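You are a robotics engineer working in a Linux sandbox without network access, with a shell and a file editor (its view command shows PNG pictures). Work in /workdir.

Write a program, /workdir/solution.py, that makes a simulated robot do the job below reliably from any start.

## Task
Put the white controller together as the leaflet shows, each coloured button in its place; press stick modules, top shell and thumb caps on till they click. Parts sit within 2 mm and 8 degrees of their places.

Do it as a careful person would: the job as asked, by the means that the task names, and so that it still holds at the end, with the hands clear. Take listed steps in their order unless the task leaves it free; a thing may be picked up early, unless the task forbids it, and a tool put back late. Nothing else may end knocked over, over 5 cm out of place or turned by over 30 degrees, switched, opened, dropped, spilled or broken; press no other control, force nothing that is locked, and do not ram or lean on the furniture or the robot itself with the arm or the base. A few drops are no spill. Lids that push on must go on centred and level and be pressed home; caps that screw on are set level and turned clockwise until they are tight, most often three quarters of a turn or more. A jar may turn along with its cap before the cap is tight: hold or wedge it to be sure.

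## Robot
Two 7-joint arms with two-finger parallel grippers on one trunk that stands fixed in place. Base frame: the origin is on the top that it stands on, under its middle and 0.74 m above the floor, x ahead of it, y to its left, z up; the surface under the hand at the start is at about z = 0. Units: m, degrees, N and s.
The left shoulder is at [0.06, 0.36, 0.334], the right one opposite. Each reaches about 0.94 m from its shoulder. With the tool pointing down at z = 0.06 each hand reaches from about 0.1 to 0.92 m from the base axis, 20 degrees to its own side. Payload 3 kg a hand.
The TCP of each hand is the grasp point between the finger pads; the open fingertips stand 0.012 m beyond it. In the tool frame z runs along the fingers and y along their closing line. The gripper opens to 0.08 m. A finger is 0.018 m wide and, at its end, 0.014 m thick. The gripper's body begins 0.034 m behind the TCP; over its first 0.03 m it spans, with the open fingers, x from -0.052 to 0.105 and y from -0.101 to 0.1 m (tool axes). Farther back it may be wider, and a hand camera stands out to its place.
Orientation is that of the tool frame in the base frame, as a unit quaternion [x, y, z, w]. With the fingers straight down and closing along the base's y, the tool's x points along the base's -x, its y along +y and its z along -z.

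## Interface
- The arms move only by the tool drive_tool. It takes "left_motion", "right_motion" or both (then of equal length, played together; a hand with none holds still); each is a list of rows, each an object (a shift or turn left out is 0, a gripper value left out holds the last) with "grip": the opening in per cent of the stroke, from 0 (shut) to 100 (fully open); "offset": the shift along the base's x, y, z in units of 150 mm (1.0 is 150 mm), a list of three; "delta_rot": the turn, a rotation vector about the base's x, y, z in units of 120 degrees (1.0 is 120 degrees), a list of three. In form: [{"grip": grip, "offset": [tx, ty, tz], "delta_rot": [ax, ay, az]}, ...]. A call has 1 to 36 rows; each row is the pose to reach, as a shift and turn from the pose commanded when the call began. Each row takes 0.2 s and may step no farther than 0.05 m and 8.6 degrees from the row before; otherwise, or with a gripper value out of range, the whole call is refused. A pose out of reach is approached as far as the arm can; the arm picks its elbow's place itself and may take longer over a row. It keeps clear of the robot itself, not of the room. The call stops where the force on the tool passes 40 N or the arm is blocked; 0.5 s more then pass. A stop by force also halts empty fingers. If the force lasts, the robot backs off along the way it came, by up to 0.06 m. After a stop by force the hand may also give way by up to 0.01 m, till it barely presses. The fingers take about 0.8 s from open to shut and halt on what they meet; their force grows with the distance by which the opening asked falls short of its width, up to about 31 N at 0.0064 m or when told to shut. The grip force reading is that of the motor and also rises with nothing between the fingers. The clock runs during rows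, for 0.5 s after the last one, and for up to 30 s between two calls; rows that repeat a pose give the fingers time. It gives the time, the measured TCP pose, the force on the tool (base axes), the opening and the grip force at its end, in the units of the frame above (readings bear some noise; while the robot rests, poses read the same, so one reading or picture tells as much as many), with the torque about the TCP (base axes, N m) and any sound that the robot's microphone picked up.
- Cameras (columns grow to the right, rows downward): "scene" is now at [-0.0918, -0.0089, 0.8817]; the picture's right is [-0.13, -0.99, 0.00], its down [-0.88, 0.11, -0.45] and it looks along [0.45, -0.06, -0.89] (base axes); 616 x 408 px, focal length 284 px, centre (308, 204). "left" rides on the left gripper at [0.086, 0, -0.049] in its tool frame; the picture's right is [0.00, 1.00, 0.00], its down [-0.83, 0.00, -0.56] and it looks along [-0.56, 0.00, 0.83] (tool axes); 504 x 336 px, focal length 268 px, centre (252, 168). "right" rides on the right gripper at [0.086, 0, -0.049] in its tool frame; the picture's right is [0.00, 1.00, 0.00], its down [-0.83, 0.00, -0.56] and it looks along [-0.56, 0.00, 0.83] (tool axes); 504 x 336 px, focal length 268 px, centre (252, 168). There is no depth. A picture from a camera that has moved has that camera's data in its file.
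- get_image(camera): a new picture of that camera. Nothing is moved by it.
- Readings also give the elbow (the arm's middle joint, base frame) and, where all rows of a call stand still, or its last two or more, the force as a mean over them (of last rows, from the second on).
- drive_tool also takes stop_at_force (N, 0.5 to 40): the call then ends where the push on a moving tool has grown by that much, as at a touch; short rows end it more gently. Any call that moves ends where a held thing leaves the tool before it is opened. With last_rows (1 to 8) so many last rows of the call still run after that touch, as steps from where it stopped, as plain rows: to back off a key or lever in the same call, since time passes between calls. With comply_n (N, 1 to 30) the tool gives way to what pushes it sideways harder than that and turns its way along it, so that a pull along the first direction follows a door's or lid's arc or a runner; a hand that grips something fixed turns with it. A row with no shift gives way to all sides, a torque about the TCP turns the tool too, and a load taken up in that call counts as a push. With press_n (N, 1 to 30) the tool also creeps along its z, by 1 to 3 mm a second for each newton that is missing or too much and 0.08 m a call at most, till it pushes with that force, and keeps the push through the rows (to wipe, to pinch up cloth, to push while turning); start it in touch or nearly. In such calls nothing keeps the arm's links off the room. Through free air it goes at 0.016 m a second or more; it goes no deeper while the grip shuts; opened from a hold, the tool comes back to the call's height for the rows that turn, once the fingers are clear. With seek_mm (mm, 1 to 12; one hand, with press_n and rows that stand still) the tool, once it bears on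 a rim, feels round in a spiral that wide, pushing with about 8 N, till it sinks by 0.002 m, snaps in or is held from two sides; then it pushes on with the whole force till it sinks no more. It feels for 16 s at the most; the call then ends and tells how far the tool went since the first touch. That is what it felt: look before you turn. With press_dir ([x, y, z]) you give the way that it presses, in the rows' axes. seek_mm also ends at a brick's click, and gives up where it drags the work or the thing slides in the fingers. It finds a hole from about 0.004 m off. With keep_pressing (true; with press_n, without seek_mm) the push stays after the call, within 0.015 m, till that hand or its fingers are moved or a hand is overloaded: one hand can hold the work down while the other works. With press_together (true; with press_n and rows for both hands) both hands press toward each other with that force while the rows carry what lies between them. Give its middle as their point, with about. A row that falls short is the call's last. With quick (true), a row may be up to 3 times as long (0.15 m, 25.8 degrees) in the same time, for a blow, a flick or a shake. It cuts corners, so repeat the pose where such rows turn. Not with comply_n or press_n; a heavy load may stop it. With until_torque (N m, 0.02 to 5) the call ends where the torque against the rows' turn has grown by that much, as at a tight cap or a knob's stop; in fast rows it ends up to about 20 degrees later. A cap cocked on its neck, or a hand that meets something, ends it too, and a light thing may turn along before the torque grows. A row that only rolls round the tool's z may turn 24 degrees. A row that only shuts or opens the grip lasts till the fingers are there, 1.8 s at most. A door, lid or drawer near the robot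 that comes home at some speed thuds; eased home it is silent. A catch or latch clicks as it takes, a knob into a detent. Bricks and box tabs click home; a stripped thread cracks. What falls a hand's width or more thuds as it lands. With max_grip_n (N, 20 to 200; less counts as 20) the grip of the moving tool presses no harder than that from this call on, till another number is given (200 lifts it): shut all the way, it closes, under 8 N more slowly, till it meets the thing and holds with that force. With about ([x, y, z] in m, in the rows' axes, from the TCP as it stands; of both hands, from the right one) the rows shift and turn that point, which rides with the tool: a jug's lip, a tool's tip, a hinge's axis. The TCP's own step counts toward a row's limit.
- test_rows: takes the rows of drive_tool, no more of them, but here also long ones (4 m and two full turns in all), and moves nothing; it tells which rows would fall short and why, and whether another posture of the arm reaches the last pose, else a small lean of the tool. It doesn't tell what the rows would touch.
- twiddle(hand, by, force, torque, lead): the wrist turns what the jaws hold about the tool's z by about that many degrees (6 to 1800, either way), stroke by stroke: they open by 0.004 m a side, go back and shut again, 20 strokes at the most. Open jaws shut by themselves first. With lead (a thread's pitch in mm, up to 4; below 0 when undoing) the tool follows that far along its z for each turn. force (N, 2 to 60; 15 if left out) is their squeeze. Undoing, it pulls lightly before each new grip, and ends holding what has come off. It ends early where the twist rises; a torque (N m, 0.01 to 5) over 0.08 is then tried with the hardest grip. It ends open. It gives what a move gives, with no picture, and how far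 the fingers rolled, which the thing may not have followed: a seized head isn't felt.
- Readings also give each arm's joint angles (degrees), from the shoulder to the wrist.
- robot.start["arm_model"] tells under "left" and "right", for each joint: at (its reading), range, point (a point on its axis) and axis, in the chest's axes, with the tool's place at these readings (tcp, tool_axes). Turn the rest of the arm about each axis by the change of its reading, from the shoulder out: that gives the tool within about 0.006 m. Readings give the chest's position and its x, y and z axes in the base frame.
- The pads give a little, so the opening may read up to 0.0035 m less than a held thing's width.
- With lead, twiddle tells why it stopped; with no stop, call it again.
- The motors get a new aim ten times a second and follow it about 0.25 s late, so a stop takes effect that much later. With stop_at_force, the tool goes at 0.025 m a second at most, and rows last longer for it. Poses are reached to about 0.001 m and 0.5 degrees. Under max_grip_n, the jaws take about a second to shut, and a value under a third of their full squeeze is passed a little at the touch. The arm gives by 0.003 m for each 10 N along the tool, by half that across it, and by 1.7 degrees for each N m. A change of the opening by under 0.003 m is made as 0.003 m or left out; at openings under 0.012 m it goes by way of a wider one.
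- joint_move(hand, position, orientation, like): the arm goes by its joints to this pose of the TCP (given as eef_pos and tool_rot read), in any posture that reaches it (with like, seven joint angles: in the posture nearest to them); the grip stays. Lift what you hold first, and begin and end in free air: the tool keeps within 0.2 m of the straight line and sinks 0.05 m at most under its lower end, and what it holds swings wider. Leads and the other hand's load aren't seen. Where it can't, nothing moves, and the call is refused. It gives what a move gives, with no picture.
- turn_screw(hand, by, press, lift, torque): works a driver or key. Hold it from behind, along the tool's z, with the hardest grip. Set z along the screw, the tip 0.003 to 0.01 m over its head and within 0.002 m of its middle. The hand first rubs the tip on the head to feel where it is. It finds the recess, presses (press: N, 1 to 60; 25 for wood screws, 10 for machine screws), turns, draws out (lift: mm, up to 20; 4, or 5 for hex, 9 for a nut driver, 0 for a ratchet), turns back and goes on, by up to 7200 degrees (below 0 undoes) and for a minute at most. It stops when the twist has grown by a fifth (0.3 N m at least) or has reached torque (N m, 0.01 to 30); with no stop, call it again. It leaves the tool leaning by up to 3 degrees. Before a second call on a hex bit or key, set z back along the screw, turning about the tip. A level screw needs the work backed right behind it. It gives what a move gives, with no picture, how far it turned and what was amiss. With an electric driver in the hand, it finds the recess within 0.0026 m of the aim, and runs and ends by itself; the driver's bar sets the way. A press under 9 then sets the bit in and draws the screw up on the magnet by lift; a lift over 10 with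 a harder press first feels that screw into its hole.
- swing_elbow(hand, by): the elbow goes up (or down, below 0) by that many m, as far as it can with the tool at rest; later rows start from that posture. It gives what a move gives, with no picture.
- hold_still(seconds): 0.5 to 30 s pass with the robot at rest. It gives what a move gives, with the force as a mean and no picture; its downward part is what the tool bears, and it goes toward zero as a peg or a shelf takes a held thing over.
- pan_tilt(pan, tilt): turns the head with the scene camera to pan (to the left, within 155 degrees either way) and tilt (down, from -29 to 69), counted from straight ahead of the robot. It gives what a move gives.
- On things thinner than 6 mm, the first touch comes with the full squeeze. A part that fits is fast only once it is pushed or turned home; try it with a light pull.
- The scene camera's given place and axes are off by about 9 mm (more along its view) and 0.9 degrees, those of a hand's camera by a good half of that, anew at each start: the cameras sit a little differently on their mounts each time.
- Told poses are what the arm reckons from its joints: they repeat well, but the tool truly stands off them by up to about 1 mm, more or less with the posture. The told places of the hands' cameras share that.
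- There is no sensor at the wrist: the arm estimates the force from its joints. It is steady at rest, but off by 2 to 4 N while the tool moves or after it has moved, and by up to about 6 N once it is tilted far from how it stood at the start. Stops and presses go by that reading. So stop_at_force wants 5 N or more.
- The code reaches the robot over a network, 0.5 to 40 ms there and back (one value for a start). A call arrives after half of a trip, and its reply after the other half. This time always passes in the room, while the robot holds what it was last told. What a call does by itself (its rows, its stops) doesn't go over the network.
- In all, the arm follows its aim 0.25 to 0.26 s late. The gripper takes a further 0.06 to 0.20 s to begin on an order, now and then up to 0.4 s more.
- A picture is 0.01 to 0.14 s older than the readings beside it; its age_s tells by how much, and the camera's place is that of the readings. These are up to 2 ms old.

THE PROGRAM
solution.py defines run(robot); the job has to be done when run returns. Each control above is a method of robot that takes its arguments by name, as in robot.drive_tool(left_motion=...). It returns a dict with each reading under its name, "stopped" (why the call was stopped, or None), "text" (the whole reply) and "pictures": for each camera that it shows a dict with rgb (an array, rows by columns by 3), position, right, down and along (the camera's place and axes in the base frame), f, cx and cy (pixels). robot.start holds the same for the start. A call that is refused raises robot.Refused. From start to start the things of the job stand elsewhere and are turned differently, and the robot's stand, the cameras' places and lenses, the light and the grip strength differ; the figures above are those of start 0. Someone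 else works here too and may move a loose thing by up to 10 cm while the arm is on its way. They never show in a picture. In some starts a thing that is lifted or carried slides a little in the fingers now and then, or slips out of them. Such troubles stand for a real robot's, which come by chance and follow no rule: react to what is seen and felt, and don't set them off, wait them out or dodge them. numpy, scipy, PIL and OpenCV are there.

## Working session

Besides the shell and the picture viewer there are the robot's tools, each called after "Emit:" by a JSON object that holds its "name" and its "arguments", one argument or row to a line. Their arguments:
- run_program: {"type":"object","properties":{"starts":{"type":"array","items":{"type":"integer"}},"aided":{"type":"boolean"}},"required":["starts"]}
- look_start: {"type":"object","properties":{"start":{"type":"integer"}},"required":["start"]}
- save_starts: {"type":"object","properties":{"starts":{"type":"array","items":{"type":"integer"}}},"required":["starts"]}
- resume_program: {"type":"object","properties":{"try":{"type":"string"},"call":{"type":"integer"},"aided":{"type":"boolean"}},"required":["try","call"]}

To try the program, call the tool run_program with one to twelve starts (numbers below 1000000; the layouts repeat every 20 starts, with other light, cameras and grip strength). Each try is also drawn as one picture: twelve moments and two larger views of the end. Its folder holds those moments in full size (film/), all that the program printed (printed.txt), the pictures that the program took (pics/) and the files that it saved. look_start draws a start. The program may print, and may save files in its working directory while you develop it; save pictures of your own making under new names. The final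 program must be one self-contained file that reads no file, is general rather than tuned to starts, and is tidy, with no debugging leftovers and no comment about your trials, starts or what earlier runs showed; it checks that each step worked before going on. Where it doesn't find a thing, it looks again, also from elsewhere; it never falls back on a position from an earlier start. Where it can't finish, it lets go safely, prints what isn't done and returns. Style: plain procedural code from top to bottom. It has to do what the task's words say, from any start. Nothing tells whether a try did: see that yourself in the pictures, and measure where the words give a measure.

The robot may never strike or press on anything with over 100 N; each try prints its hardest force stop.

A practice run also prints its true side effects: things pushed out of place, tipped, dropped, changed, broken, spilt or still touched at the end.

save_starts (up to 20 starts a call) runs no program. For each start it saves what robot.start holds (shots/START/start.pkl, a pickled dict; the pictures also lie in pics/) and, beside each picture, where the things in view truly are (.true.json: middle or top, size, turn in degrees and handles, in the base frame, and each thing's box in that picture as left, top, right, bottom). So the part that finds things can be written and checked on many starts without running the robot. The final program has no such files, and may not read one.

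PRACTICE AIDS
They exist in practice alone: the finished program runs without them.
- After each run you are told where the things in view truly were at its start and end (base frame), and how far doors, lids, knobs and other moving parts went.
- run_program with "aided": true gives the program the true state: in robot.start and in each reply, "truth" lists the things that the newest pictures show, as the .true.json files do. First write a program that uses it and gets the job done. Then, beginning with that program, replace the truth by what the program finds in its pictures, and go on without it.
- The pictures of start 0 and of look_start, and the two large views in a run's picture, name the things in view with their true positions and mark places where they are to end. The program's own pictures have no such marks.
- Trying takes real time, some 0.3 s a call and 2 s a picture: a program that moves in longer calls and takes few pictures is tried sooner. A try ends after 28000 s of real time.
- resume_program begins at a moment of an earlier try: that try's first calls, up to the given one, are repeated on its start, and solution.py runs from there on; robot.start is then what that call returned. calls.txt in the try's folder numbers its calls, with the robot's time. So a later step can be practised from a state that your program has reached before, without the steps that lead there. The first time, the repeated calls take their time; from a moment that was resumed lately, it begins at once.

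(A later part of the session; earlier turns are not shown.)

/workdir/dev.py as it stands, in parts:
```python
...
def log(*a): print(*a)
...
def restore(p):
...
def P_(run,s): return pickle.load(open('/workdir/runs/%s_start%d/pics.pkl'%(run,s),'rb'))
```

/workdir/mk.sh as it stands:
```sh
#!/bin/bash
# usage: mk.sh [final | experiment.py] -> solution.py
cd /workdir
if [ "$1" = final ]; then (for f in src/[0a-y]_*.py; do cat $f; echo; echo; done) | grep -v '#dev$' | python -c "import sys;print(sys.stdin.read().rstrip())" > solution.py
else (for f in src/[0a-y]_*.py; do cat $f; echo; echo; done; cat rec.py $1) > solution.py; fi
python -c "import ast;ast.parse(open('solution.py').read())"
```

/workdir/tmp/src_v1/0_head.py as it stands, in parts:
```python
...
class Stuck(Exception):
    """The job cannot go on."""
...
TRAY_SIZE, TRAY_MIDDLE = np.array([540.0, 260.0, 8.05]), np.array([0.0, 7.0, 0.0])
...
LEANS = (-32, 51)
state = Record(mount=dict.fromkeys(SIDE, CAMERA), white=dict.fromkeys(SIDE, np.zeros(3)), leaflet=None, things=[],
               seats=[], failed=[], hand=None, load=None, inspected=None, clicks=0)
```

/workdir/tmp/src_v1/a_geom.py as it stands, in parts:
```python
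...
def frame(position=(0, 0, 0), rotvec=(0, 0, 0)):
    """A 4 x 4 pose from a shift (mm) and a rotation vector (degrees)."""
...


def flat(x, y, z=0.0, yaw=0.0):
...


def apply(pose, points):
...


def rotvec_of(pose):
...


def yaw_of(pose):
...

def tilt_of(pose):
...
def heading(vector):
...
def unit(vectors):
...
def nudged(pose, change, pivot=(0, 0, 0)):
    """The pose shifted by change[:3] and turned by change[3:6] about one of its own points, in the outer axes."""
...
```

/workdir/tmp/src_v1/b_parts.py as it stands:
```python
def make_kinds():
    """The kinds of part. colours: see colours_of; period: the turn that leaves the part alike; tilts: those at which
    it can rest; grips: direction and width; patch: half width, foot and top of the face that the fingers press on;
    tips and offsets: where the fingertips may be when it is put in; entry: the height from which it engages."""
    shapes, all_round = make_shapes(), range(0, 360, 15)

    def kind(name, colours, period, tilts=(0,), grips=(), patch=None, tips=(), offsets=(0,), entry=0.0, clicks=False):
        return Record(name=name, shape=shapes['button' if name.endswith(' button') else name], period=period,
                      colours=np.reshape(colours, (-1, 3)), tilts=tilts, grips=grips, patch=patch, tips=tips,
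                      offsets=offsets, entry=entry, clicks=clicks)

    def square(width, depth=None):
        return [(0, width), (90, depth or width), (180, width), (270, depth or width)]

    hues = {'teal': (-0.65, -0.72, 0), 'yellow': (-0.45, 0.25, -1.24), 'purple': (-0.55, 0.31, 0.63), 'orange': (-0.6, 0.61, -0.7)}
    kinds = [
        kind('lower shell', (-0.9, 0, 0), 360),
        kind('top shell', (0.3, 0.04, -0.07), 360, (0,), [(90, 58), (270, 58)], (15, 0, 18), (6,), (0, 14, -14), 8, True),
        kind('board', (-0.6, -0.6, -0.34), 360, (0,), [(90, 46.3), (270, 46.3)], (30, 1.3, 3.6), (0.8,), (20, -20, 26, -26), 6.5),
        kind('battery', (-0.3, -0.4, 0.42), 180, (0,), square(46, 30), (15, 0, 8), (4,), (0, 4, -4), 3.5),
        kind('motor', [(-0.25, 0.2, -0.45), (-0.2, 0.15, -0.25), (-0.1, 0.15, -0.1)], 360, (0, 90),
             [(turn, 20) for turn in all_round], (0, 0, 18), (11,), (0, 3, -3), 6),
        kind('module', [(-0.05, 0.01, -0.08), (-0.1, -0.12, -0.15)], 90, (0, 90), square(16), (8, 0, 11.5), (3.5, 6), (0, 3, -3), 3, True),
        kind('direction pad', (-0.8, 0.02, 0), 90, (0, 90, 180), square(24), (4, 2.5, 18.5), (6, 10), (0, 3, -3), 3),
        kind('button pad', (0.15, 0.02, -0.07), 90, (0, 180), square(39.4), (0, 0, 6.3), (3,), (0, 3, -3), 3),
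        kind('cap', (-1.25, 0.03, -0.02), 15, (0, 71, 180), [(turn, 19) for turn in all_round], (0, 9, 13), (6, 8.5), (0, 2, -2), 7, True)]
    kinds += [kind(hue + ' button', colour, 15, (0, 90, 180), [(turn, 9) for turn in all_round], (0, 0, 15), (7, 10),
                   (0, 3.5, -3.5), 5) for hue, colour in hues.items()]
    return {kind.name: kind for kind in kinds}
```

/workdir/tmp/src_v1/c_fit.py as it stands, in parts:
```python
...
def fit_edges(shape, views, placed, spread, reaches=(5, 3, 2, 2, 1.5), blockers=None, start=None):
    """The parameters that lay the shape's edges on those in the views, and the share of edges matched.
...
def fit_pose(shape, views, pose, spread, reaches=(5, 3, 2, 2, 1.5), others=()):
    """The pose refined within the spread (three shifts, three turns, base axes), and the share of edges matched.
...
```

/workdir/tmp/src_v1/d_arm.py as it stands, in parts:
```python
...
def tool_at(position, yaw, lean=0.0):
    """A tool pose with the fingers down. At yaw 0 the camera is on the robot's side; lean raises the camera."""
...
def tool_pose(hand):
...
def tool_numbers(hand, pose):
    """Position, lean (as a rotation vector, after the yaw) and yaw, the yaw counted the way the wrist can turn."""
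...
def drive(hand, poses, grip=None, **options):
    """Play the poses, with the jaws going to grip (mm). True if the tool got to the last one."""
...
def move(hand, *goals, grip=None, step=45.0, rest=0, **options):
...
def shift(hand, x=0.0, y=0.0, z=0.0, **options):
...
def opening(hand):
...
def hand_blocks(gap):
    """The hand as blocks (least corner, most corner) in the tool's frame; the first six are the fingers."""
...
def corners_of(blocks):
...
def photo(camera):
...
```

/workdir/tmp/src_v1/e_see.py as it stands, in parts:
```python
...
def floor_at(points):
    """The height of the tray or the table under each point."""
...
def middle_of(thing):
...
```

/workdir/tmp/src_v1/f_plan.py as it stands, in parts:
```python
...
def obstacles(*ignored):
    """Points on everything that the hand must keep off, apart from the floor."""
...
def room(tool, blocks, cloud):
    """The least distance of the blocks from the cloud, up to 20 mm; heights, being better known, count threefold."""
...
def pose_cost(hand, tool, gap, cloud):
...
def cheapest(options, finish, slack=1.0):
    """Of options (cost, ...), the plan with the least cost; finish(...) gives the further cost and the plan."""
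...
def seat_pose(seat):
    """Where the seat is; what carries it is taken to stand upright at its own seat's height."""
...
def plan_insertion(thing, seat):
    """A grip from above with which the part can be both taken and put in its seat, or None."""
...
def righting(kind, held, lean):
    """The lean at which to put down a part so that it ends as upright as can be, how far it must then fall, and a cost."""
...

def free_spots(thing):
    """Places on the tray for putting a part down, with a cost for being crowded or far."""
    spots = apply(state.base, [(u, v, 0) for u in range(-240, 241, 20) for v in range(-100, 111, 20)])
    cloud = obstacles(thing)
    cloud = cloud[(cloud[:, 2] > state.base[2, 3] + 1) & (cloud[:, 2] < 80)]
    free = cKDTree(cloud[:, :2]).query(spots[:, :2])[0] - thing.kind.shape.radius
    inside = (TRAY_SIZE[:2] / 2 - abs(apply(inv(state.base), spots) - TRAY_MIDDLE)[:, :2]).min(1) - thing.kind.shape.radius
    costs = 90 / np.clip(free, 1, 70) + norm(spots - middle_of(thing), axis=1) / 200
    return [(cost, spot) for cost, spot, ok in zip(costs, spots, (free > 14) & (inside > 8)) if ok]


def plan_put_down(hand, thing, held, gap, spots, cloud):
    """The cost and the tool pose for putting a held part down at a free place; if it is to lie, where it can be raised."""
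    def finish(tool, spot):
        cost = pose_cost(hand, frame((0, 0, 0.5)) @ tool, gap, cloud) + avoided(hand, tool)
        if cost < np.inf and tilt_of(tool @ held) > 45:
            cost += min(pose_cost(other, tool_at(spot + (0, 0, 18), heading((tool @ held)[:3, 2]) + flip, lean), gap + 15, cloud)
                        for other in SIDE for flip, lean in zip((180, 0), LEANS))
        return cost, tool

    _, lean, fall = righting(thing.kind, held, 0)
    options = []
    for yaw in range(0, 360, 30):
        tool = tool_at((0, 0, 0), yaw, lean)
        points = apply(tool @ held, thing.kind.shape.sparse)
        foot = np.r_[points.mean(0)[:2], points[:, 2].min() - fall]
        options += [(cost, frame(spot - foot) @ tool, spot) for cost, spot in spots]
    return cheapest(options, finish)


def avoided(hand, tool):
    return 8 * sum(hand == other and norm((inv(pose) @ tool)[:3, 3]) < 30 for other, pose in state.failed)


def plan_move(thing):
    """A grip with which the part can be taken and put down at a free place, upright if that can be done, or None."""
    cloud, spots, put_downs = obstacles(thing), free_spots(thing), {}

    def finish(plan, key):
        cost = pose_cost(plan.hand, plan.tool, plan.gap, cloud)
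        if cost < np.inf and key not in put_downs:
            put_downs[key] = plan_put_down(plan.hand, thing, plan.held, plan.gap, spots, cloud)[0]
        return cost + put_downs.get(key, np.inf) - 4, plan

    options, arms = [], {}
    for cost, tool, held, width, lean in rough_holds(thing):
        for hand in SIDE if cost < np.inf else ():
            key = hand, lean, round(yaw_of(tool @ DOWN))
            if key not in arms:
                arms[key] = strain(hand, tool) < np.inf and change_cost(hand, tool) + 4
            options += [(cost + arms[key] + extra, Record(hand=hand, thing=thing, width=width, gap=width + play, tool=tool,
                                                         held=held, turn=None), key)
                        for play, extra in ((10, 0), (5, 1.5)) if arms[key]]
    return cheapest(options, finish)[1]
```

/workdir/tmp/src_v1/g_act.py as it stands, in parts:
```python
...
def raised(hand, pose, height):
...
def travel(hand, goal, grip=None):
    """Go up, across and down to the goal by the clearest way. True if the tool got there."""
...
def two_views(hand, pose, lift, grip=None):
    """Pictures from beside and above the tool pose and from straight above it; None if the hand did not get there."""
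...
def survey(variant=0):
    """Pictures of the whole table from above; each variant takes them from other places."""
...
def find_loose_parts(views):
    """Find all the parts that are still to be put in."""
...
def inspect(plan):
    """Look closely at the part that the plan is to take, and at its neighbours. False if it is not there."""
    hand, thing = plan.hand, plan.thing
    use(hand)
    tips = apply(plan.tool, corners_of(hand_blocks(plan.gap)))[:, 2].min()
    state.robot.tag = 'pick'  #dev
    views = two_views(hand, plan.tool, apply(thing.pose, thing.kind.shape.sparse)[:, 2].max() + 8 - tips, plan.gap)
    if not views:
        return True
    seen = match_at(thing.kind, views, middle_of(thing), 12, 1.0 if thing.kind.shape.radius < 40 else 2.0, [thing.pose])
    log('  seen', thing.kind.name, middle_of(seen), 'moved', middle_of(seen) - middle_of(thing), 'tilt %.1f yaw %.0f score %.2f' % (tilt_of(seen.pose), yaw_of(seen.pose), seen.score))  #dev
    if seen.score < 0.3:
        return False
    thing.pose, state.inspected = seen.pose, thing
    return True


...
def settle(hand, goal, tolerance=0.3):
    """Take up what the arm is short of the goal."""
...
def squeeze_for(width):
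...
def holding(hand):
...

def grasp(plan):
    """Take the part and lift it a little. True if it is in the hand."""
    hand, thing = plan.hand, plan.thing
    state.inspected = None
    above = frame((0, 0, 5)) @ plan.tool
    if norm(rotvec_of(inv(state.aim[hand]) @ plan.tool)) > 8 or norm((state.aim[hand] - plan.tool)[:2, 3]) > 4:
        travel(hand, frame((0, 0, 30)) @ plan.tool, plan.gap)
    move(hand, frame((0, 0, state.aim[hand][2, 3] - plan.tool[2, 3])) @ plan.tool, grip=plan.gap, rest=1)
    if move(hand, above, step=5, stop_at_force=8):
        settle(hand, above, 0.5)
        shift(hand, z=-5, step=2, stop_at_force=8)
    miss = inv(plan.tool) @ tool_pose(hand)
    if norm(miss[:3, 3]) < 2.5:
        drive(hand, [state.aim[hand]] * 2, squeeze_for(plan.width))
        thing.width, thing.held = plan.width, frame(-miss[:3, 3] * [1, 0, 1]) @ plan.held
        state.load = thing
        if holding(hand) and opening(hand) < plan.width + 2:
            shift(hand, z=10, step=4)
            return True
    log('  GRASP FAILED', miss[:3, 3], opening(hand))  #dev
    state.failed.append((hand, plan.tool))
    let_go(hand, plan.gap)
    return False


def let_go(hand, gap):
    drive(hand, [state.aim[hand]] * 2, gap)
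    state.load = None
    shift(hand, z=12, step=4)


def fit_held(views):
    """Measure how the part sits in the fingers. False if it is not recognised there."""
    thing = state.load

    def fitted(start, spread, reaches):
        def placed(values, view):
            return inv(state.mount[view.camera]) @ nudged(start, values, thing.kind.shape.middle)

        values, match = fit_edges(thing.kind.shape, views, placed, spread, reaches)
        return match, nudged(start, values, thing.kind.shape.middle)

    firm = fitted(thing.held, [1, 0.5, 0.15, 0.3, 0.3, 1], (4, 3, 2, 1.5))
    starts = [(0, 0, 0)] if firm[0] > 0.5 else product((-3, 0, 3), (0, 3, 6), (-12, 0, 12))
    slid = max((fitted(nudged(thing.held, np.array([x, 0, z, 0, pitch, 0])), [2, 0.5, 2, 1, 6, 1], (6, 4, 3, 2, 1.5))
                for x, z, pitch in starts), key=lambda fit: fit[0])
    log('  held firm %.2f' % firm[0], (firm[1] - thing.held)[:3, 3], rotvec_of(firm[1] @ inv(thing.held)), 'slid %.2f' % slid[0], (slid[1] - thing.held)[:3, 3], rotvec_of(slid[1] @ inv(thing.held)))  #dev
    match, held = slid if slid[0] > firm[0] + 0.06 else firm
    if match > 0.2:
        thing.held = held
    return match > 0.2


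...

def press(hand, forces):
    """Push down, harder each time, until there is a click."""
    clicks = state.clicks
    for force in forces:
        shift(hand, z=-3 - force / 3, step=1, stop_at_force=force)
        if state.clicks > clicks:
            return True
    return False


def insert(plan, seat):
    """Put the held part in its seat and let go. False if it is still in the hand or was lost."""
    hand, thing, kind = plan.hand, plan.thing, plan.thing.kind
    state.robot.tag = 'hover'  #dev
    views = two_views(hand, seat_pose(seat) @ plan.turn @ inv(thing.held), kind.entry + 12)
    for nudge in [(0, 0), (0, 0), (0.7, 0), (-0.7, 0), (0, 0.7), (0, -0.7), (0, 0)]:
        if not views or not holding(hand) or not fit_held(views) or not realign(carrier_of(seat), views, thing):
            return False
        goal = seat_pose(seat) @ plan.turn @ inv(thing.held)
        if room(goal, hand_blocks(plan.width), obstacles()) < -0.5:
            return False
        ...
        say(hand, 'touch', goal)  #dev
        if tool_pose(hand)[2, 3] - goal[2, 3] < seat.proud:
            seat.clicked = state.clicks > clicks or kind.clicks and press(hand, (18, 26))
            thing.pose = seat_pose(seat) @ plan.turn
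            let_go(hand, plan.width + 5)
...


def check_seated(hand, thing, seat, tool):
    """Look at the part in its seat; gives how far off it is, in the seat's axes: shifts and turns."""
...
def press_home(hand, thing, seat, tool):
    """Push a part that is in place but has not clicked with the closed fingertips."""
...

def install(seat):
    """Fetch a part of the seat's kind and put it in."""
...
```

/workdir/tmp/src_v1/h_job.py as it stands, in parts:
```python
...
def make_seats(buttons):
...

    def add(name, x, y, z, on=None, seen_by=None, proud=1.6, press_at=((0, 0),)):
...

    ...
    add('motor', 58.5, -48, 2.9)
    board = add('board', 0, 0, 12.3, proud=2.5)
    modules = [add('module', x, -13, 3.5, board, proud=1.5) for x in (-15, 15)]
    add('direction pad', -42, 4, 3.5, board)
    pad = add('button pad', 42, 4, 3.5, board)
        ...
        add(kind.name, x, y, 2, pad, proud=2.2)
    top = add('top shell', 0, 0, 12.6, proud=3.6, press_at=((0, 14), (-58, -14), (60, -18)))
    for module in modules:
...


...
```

```bash
cd /workdir; python - <<'E'
import re
def sub(f,a,b,n=1):
    s=open(f).read(); assert s.count(a)>=1,(f,a); open(f,'w').write(s.replace(a,b) if n==0 else s.replace(a,b,n))
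def between(f,a,b,new):
    s=open(f).read(); i=s.index(a); j=s.index(b,i) if b else len(s); open(f,'w').write(s[:i]+new+s[j:])
open('ed.py','w').write('''def sub(f,a,b,n=1):
    f='/workdir/src/'+f; s=open(f).read(); assert s.count(a)>=1,(f,a); open(f,'w').write(s.replace(a,b) if n==0 else s.replace(a,b,n))
def between(f,a,b,new):
    f='/workdir/src/'+f; s=open(f).read(); i=s.index(a); j=s.index(b,i) if b else len(s); open(f,'w').write(s[:i]+new+s[j:])
''')
E
python - <<'E'
from ed import *
sub('b_parts.py',"(15, 0, 18)","(6, 0, 18)")
sub('b_parts.py',"(30, 1.3, 3.6)","(6, 1.3, 3.6)")
between('f_plan.py','def free_spots','def avoided','''def free_spots(thing):
    """Places on the tray for putting a part down, each with a cost for being crowded or far; and what is in the way."""
    spots = apply(state.base, [(u, v, 0) for u in range(-240, 241, 20) for v in range(-100, 111, 20)])
    cloud = obstacles(thing)
    clutter = cKDTree(cloud[(cloud[:, 2] > state.base[2, 3] + 1) & (cloud[:, 2] < 80), :2])
    half = thing.kind.shape.size[:2].min() / 2
    free = clutter.query(spots[:, :2])[0] - half
    inside = (TRAY_SIZE[:2] / 2 - abs(apply(inv(state.base), spots) - TRAY_MIDDLE)[:, :2]).min(1) - half
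    costs = 90 / np.clip(free, 1, 70) + norm(spots - middle_of(thing), axis=1) / 200
    return [(cost, spot) for cost, spot, ok in zip(costs, spots, (free > 10) & (inside > 14)) if ok], clutter


def plan_put_down(hand, thing, held, gap, places, cloud):
    """The cost and the tool pose for putting a held part down at a free place; if it is to lie, where it can be raised.
    A large part is turned toward the way it is to go in."""
    def finish(tool, spot):
        points = apply(tool @ held, np.vstack([shape.inside, shape.sparse[::4]]))
        free = clutter.query(points[:, :2])[0].min()
        if free < 8 or floor_at(points).min() < state.base[2, 3]:
            return np.inf, tool
        cost = pose_cost(hand, frame((0, 0, 0.5)) @ tool, gap, cloud) + avoided(hand, tool) + max(0, 2 - free / 10)
        if cost < np.inf and tilt_of(tool @ held) > 45:
            cost += min(pose_cost(other, tool_at(spot + (0, 0, 18), heading((tool @ held)[:3, 2]) + flip, lean), gap + 15, cloud)
                        for other in SIDE for flip, lean in zip((180, 0), LEANS))
        return cost, tool

    shape, (spots, clutter), options = thing.kind.shape, places, []
    _, lean, fall = righting(thing.kind, held, 0)
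    for yaw in range(0, 360, 30):
        tool = tool_at((0, 0, 0), yaw, lean)
        points = apply(tool @ held, shape.sparse)
        foot = np.r_[points.mean(0)[:2], points[:, 2].min() - fall]
        askew = abs(yaw_of(inv(state.base) @ tool @ held)) / 40 if shape.radius > 40 else 0
        options += [(cost + askew, frame(spot - foot) @ tool, spot) for cost, spot in spots]
    return cheapest(options, finish)


''')
sub('f_plan.py',"cloud, spots, put_downs = obstacles(thing), free_spots(thing), {}","cloud, places, put_downs = obstacles(thing), free_spots(thing), {}")
sub('f_plan.py',"plan.held, plan.gap, spots, cloud)[0]","plan.held, plan.gap, places, cloud)[0]")

sub('g_act.py',"""    views = two_views(hand, plan.tool, apply(thing.pose, thing.kind.shape.sparse)[:, 2].max() + 8 - tips, plan.gap)
""","""    heights = apply(thing.pose, thing.kind.shape.sparse)[:, 2]
    views = two_views(hand, plan.tool, heights.max() + max(0, state.base[2, 3] - heights.min()) + 8 - tips, plan.gap)
""")
between('g_act.py','def grasp','def let_go','''def grasp(plan):
    """Take the part, see where it sits between the fingers and lift it a little. True if it is in the hand."""
    hand, thing, shape = plan.hand, plan.thing, plan.thing.kind.shape
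    state.inspected = None
    above = frame((0, 0, 5)) @ plan.tool
    if norm(rotvec_of(inv(state.aim[hand]) @ plan.tool)) > 8 or norm((state.aim[hand] - plan.tool)[:2, 3]) > 4:
        travel(hand, frame((0, 0, 30)) @ plan.tool, plan.gap)
    move(hand, frame((0, 0, state.aim[hand][2, 3] - plan.tool[2, 3])) @ plan.tool, grip=plan.gap, rest=1)
    if move(hand, above, step=5, stop_at_force=8):
        settle(hand, above, 0.6)
        shift(hand, z=-5, step=2, stop_at_force=8)
    miss = inv(plan.tool) @ tool_pose(hand)
    if norm(miss[:3, 3]) < 2.5:
        drive(hand, [state.aim[hand]] * 2, squeeze_for(plan.width))
        state.load, thing.width = thing, plan.width
        if holding(hand) and opening(hand) < plan.width + 2:
            state.robot.tag = 'grasp'  #dev
            thing.held = frame(-miss[:3, 3] * [1, 0, 1]) @ plan.held  #dev
            view = photo(hand)
            likely = view.told @ frame(-miss[:3, 3] * [1, 0, 1]) @ plan.held
            along = unit(view.told[:3, 0] * [1, 1, 0])
            pose, thing.match = max((fit_pose(shape, [view], frame(along * step) @ likely, [1, 1, 0.1, 0.3, 0.3, 1], (4, 3, 2, 1.5))
                                     for step in (0, -1.5, 1.5)), key=lambda fit: fit[1])
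            thing.held = inv(view.told) @ (pose if thing.match > 0.25 else likely)
            log('  taken %.2f' % thing.match, (inv(view.told) @ (pose - likely))[:3, 3], 'gap %.1f' % opening(hand))  #dev
            shift(hand, z=10, step=4)
            return True
    log('  GRASP FAILED', miss[:3, 3], opening(hand))  #dev
    state.failed.append((hand, plan.tool))
    let_go(hand, plan.gap)
    return False


''')
between('g_act.py','def fit_held','def press(','''def sits_firm(views):
    """True if the part sits in the fingers as it was last seen to; otherwise its new place there is estimated."""
    thing = state.load

    def fitted(start, spread, reaches):
        def placed(values, view):
            return inv(state.mount[view.camera]) @ nudged(start, values, thing.kind.shape.middle)

        values, match = fit_edges(thing.kind.shape, views, placed, spread, reaches)
        return match, nudged(start, values, thing.kind.shape.middle)

    match, held = fitted(thing.held, [0.7, 0.5, 0.1, 0.3, 0.3, 1], (3, 2, 1.5))
    log('  held %.2f' % match, (held - thing.held)[:3, 3], rotvec_of(held @ inv(thing.held)))  #dev
    firm = match > 0.65 * thing.match and norm((held - thing.held)[:3, 3]) < 1.0
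    if not firm:
        match, held = max((fitted(nudged(thing.held, np.array([x, 0, z, 0, pitch, 0])), [2, 0.5, 1, 1, 6, 1], (6, 4, 3, 2, 1.5))
                           for x, z, pitch in product((-3, 0, 3), (0, 3, 6), (-12, 0, 12))), key=lambda fit: fit[0])
        log('  SLID %.2f' % match, (held - thing.held)[:3, 3], rotvec_of(held @ inv(thing.held)))  #dev
        thing.match = match
    if match > 0.25:
        thing.held = held
    return firm


def put_down(hand):
    """Stand the held part at a free place, or else where it came from."""
    thing = state.load
    for _ in range(3):
        tool = plan_put_down(hand, thing, thing.held, thing.width + 8, free_spots(thing), obstacles())[1]
        tool = thing.pose @ inv(thing.held) if tool is None else tool
        log('  put down', tool_numbers(hand, tool), 'tilt', tilt_of(tool @ thing.held))  #dev
        state.robot.tag = 'put'  #dev
        if travel(hand, frame((0, 0, 12)) @ tool) and sits_firm([photo(hand)]) or not holding(hand):
            break
    if holding(hand):
        points = apply(state.aim[hand], np.vstack([apply(thing.held, thing.kind.shape.sparse), corners_of(hand_blocks(0))]))
        shift(hand, z=(floor_at(points) - points[:, 2]).max() + 0.2, step=2, stop_at_force=7)
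    thing.pose = tool_pose(hand) @ thing.held
    if tilt_of(thing.pose) < 25:
        foot = apply(thing.pose, (0, 0, 0))
        thing.pose = flat(*foot[:2], floor_at(foot), yaw_of(thing.pose))
    let_go(hand, thing.width + 8)
    shift(hand, z=15)


def realign(carrier, views, *others):
    """Measure where a part of the assembly is; a large one tells where all of it is."""
    seated = [thing for thing in state.things if thing.seated]
    others = [thing for thing in seated if thing is not carrier] + list(others)
    pose, match = fit_pose(carrier.kind.shape, views, carrier.pose, [1.5, 1.5, 0.3, 0, 0, 1], (5, 3, 2, 1.5), others)
    log('  carrier', carrier.kind.name, '%.2f' % match, (pose - carrier.pose)[:3, 3], '%.2f' % (yaw_of(pose) - yaw_of(carrier.pose)))  #dev
    if match > 0.25:
        change = flat(*pose[:2, 3], 0, yaw_of(pose)) @ inv(flat(*carrier.pose[:2, 3], 0, yaw_of(carrier.pose)))
        for thing in seated if carrier.kind.shape.radius > 40 else [carrier]:
            thing.pose = change @ thing.pose
        state.base = state.things[0].pose
    return match > 0.25


''')
sub('g_act.py',"not fit_held(views) or","not sits_firm(views) or")
sub('g_act.py',"if room(goal, hand_blocks(plan.width), obstacles()) < -0.5:","if room(frame((0, 0, 1)) @ goal, hand_blocks(plan.width), obstacles()) < -1:")
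between('g_act.py','def install',None,'''def confirm(hand, thing, seat):
    """True if the part that was put in is seen to sit right; one that has yet to click is pressed home first."""
    tool = thing.pose @ inv(thing.held)
    off = check_seated(hand, thing, seat, tool)
    if off is not None and seat.kind.clicks and not seat.clicked and norm(off[:2, 3]) < 1.8:
        press_home(hand, thing, seat, tool)
        off = check_seated(hand, thing, seat, tool)
    if seat.clicked:
        return True
    return off is not None and norm(off[:2, 3]) < 1.8 and off[2, 3] < (0.8 if seat.kind.clicks else 1.5) and tilt_of(off) < 5


def install(seat):
    """Fetch a part of the seat's kind and put it in."""
    log('STEP', seat.kind.name, 't=%.0f' % state.reading['t'])  #dev
    searches = 0
    for _ in range(40):
        loose = [thing for thing in state.things if thing.kind is seat.kind and not thing.seated]
        thing = min(loose, key=lambda thing: norm(middle_of(thing) - seat_pose(seat)[:3, 3]) * (thing is not state.inspected), default=None)
        plan = thing and (plan_insertion(thing, seat) or plan_move(thing))
        if plan: log('  plan', plan.hand, 'direct' if plan.turn is not None else 'move', tool_numbers(plan.hand, plan.tool), plan.gap)  #dev
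        if thing and not plan: log('  NO PLAN')  #dev
        if plan and (state.inspected is not thing or plan.hand != state.hand):
            if inspect(plan):
                continue
        elif plan and grasp(plan):
            if plan.turn is not None and insert(plan, seat):
                if confirm(plan.hand, thing, seat):
                    thing.pose = flat(*thing.pose[:2, 3], seat_pose(seat)[2, 3], yaw_of(thing.pose))
                    thing.seated, seat.filled = True, thing
                    return
                continue
            if holding(plan.hand):
                put_down(plan.hand)
                continue
            log('  LOST')  #dev
            let_go(plan.hand, plan.gap)
        searches += 1
        if searches > 6:
            break
        state.robot.tag = 'survey'  #dev
        find_loose_parts(survey(searches))
    raise Stuck('the ' + seat.kind.name + ' could not be put in')
''')
sub('h_job.py',"board = add('board', 0, 0, 12.3, proud=2.5)","board = add('board', 0, 0, 12.1, proud=2.5)")
sub('h_job.py',"add('module', x, -13, 3.5, board, proud=1.5)","add('module', x, -13, 3.4, board, proud=1.9)")
sub('h_job.py',"-42, 4, 3.5, board","-42, 4, 3.4, board")
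sub('h_job.py'," 42, 4, 3.5, board"," 42, 4, 3.4, board")
sub('b_parts.py',"(0.8,), (20, -20, 26, -26)","(0.9,), (20, -20, 26, -26)")
E
grep -h ' touch ' runs/017_start14/log.txt runs/018_start15/log.txt | cut -c1-110
cat > t4.py <<'E'
from dev import *
P=P_('018',0); restore(P[-1])
th=[t for t in state.things if t.kind.name=='board'][0]; seat=state.seats[3]
t0=time.time(); p=plan_move(th); print(time.time()-t0, p.hand, tool_numbers(p.hand,p.tool))
c,tool=plan_put_down(p.hand,th,p.held,p.gap,free_spots(th),obstacles(th)); print(c,tool@p.held)
th.pose=flat(*(tool@p.held)[:2,3],7,yaw_of(tool@p.held)); p=plan_insertion(th,seat); print(p.hand,tool_numbers(p.hand,p.tool))
E
python t4.py
```

```text
      #77 r touch [335.9  30.8  29.2] err [-0.2  0.5  2.1] F [-0.7, -1.2, 0.8] gap 44.8 [  41   26   11  139  
      #85 r touch [335.9  30.3  26.1] err [-0.1  0.2 -1.3] F [-1.4, -2.7, 5.0] gap 44.8 [  41   26   11  139  
      #110 r touch [290.5  88.6  33.2] err [ 0.1  0.4 -0. ] F [-1.9, -1.8, 1.6] gap 18.4 [ 66  27  -2 135   4 
      #133 r touch [290.9 -29.3  32.5] err [ 0.5 -0.1  0. ] F [-1.6, -0.2, 1.9] gap 18.8 [ 63  19  -5 153  12 
      #162 r touch [338.8  49.8  32.9] err [0.4 0.2 1.4] F [0.1, -0.8, 1.2] gap 45.2 [ 56  26   0 136   0  17 
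      #191 r touch [326.7  45.1  42.2] err [0.2 0.5 1.1] F [-1.4, -0.6, 0.5] gap 14.8 [  41   24   13  138  -1
      #219 l touch [326.3  13.9  41.1] err [-0.1  0.2  0.5] F [0.2, 0.8, -0.6] gap 15.2 [ 31  21  17 147 -25  
      #270 l touch [343.4  71.3  39.8] err [-0.2  0.2 -1.2] F [-0.8, 1.2, 5.1] gap 23.2 [ 26  18  14 152 -23  
      #295 l touch [343.6 -12.8  38.6] err [0.2 0.4 0.7] F [-1.5, 0.2, -0.9] gap 38.0 [ 31  24  17 141 -24  18
      #317 l touch [345.   -3.3  44.1] err [-0.4 -0.7 -0.9] F [-1.9, 0.3, -1.1] gap 8.4 [ 38  22  11 143 -14  
      #342 l touch [357.2 -14.2  43. ] err [-0.3  0.3 -1.6] F [-1.4, 0.6, 4.4] gap 8.4 [ 38  24  11 140 -15  1
      #369 l touch [341.8 -27.4  42.3] err [ 0.5 -0.8 -1.4] F [-0.2, 0.3, 4.0] gap 8.4 [ 36  24  15 139 -17  1
      #393 l touch [326.6 -13.2  46.6] err [-0.2  0.  -1.7] F [0.1, 1.3, 1.3] gap 8.0 [ 63  21  -7 144   8  15
      #419 l touch [338.4  29.4  40.3] err [ 1.2 -0.5  1.3] F [-1.8, 1.6, 0.3] gap 57.6 [ 40  20   8 148 -11  
      #447 l touch [324.9  43.1  58.6] err [ 0.5 -0.5  1. ] F [-0.5, -0.9, -0.3] gap 18.0 [ 38  14  10 153  -7
      #473 l touch [324.4  14.8  58.9] err [0.2 0.5 1.5] F [-0.6, -0.5, 0.1] gap 17.6 [ 41  16  10 149  -4  16
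      #75 r touch [335.3  29.3  25.9] err [ 0.2 -0.8 -0.2] F [1.8, 0.0, 0.2] gap 44.9 [  32   28   18  138  -3
      #106 r touch [290.8  88.3  33.8] err [0.5 0.2 0.2] F [1.4, -0.7, 1.8] gap 18.5 [ 82  28 -16 134  24  20 
      #132 r touch [290.9 -28.8  32.7] err [ 0.4 -0.  -0. ] F [-0.1, -0.6, -0.1] gap 18.7 [  30   20   18  151
      #158 r touch [338.4  49.9  32.8] err [0.2 0.3 0.8] F [1.8, -0.7, 1.4] gap 45.1 [ 55  26   1 137  -2  16 
      #204 l touch [325.5  44.1  42.3] err [ 0.4 -0.6  0.6] F [1.4, -1.9, 2.3] gap 14.8 [  37   18    9  152  
      #231 l touch [325.2  12.8  44. ] err [-0.1 -0.5  1.7] F [0.9, -1.3, 1.8] gap 14.8 [ 61  20  -8 145  -2  
      #239 l touch [325.8  14.2  44.2] err [ 0.7 -0.3  1.9] F [-0.9, -1.2, 3.7] gap 14.8 [ 61  20  -8 145  -3 
      #247 l touch [325.6  15.   44. ] err [ 0.8 -0.5  1.7] F [0.6, -1.7, 3.1] gap 14.8 [ 61  19  -8 145  -3  
      #255 l touch [324.8  15.2  43.9] err [-0.1 -0.6  1.7] F [-0.3, -1.7, 3.1] gap 14.8 [ 61  19  -7 146  -4 
      #263 l touch [324.8  15.4  44. ] err [ 0.4 -0.3  1.7] F [0.9, -2.5, 1.8] gap 14.8 [ 61  19  -7 146  -4  
      #270 l touch [324.4  14.9  44.1] err [ 0.5 -1.3  1.9] F [0.3, -1.9, 1.9] gap 14.8 [ 60  19  -6 145  -4  
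      #278 l touch [324.3  15.9  44. ] err [ 0.3 -0.3  1.9] F [-0.4, -2.5, 3.9] gap 14.8 [ 60  19  -7 146  -4 
      #309 l touch [324.6  16.1  42. ] err [ 0.8 -0.9  0.9] F [1.8, -1.6, 1.6] gap 14.8 [ 55  19  -2 148   2  
      #337 l touch [341.6  71.5  41. ] err [ 0.2  0.1 -0.4] F [-0.8, -0.6, 6.4] gap 23.1 [ 47  17  -1 154   2 
      #362 l touch [341.5 -11.5  38.5] err [ 0.5 -0.8 -0.1] F [1.6, -2.3, 1.4] gap 38.1 [ 54  23  -1 142   1  
      #386 l touch [342.3  -0.7  43.9] err [-0.2 -0.4 -1.4] F [-0.4, -2.1, 4.0] gap 8.3 [ 63  21  -9 144  12  
      #415 l touch [353.2 -11.9  42.8] err [ 0.   0.  -2.3] F [0.1, -1.7, 1.7] gap 8.3 [ 60  23  -7 141   8  1
      #439 l touch [354.7 -13.4  42.8] err [ 0.2 -0.3 -1.4] F [0.1, -2.2, 3.3] gap 8.3 [ 61  23  -7 140   9  1
      #465 l touch [337.3 -24.2  43.2] err [-0.6 -0.1 -2.1] F [1.6, -2.4, 1.3] gap 8.2 [ 44  23   9 141  -7  1
      #532 l touch [325.   -9.7  46.1] err [ 0.4 -0.1 -1.1] F [0.8, -2.1, 1.5] gap 8.2 [  46   20    6  144   
      #559 l touch [337.7  31.   39.9] err [ 0.4 -0.2  1.8] F [0.3, -2.6, 1.2] gap 57.3 [ 57  19  -6 149  10  
      #587 l touch [324.3  46.2  59. ] err [ 0.1 -0.6  1.6] F [1.2, -1.6, 1.1] gap 17.7 [ 57  14  -5 153  11  
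      #615 l touch [324.5  16.3  58.2] err [0.3 0.4 1.4] F [1.1, -2.1, 1.4] gap 17.9 [ 62  16  -8 149  13  15 
0.0864410400390625 right [273.21 224.63  20.22   0.     0.     0.   129.53]
3.489942472418835 [[ -0.5    0.87   0.   276.89]
 [ -0.87  -0.5    0.   228.78]
 [  0.     0.     1.     7.02]
 [  0.     0.     0.     1.  ]]
right [286.89 246.1   19.9    0.     0.     0.    60.  ]
```

```bash
cd /workdir; python - <<'E'
from ed import *
sub('g_act.py',"""        if tool_pose(hand)[2, 3] - goal[2, 3] < seat.proud:
            seat.clicked = state.clicks > clicks or kind.clicks and press(hand, (18, 26))
""","""        if kind.clicks and tool_pose(hand)[2, 3] - goal[2, 3] < seat.proud + 0.5:
            seat.clicked = state.clicks > clicks or press(hand, (18, 26))
        if seat.clicked or tool_pose(hand)[2, 3] - goal[2, 3] < seat.proud - kind.clicks / 2:
""")
sub('h_job.py',"proud=3.6,","proud=4.0,")
E
./mk.sh
```

```text
(no output)
```

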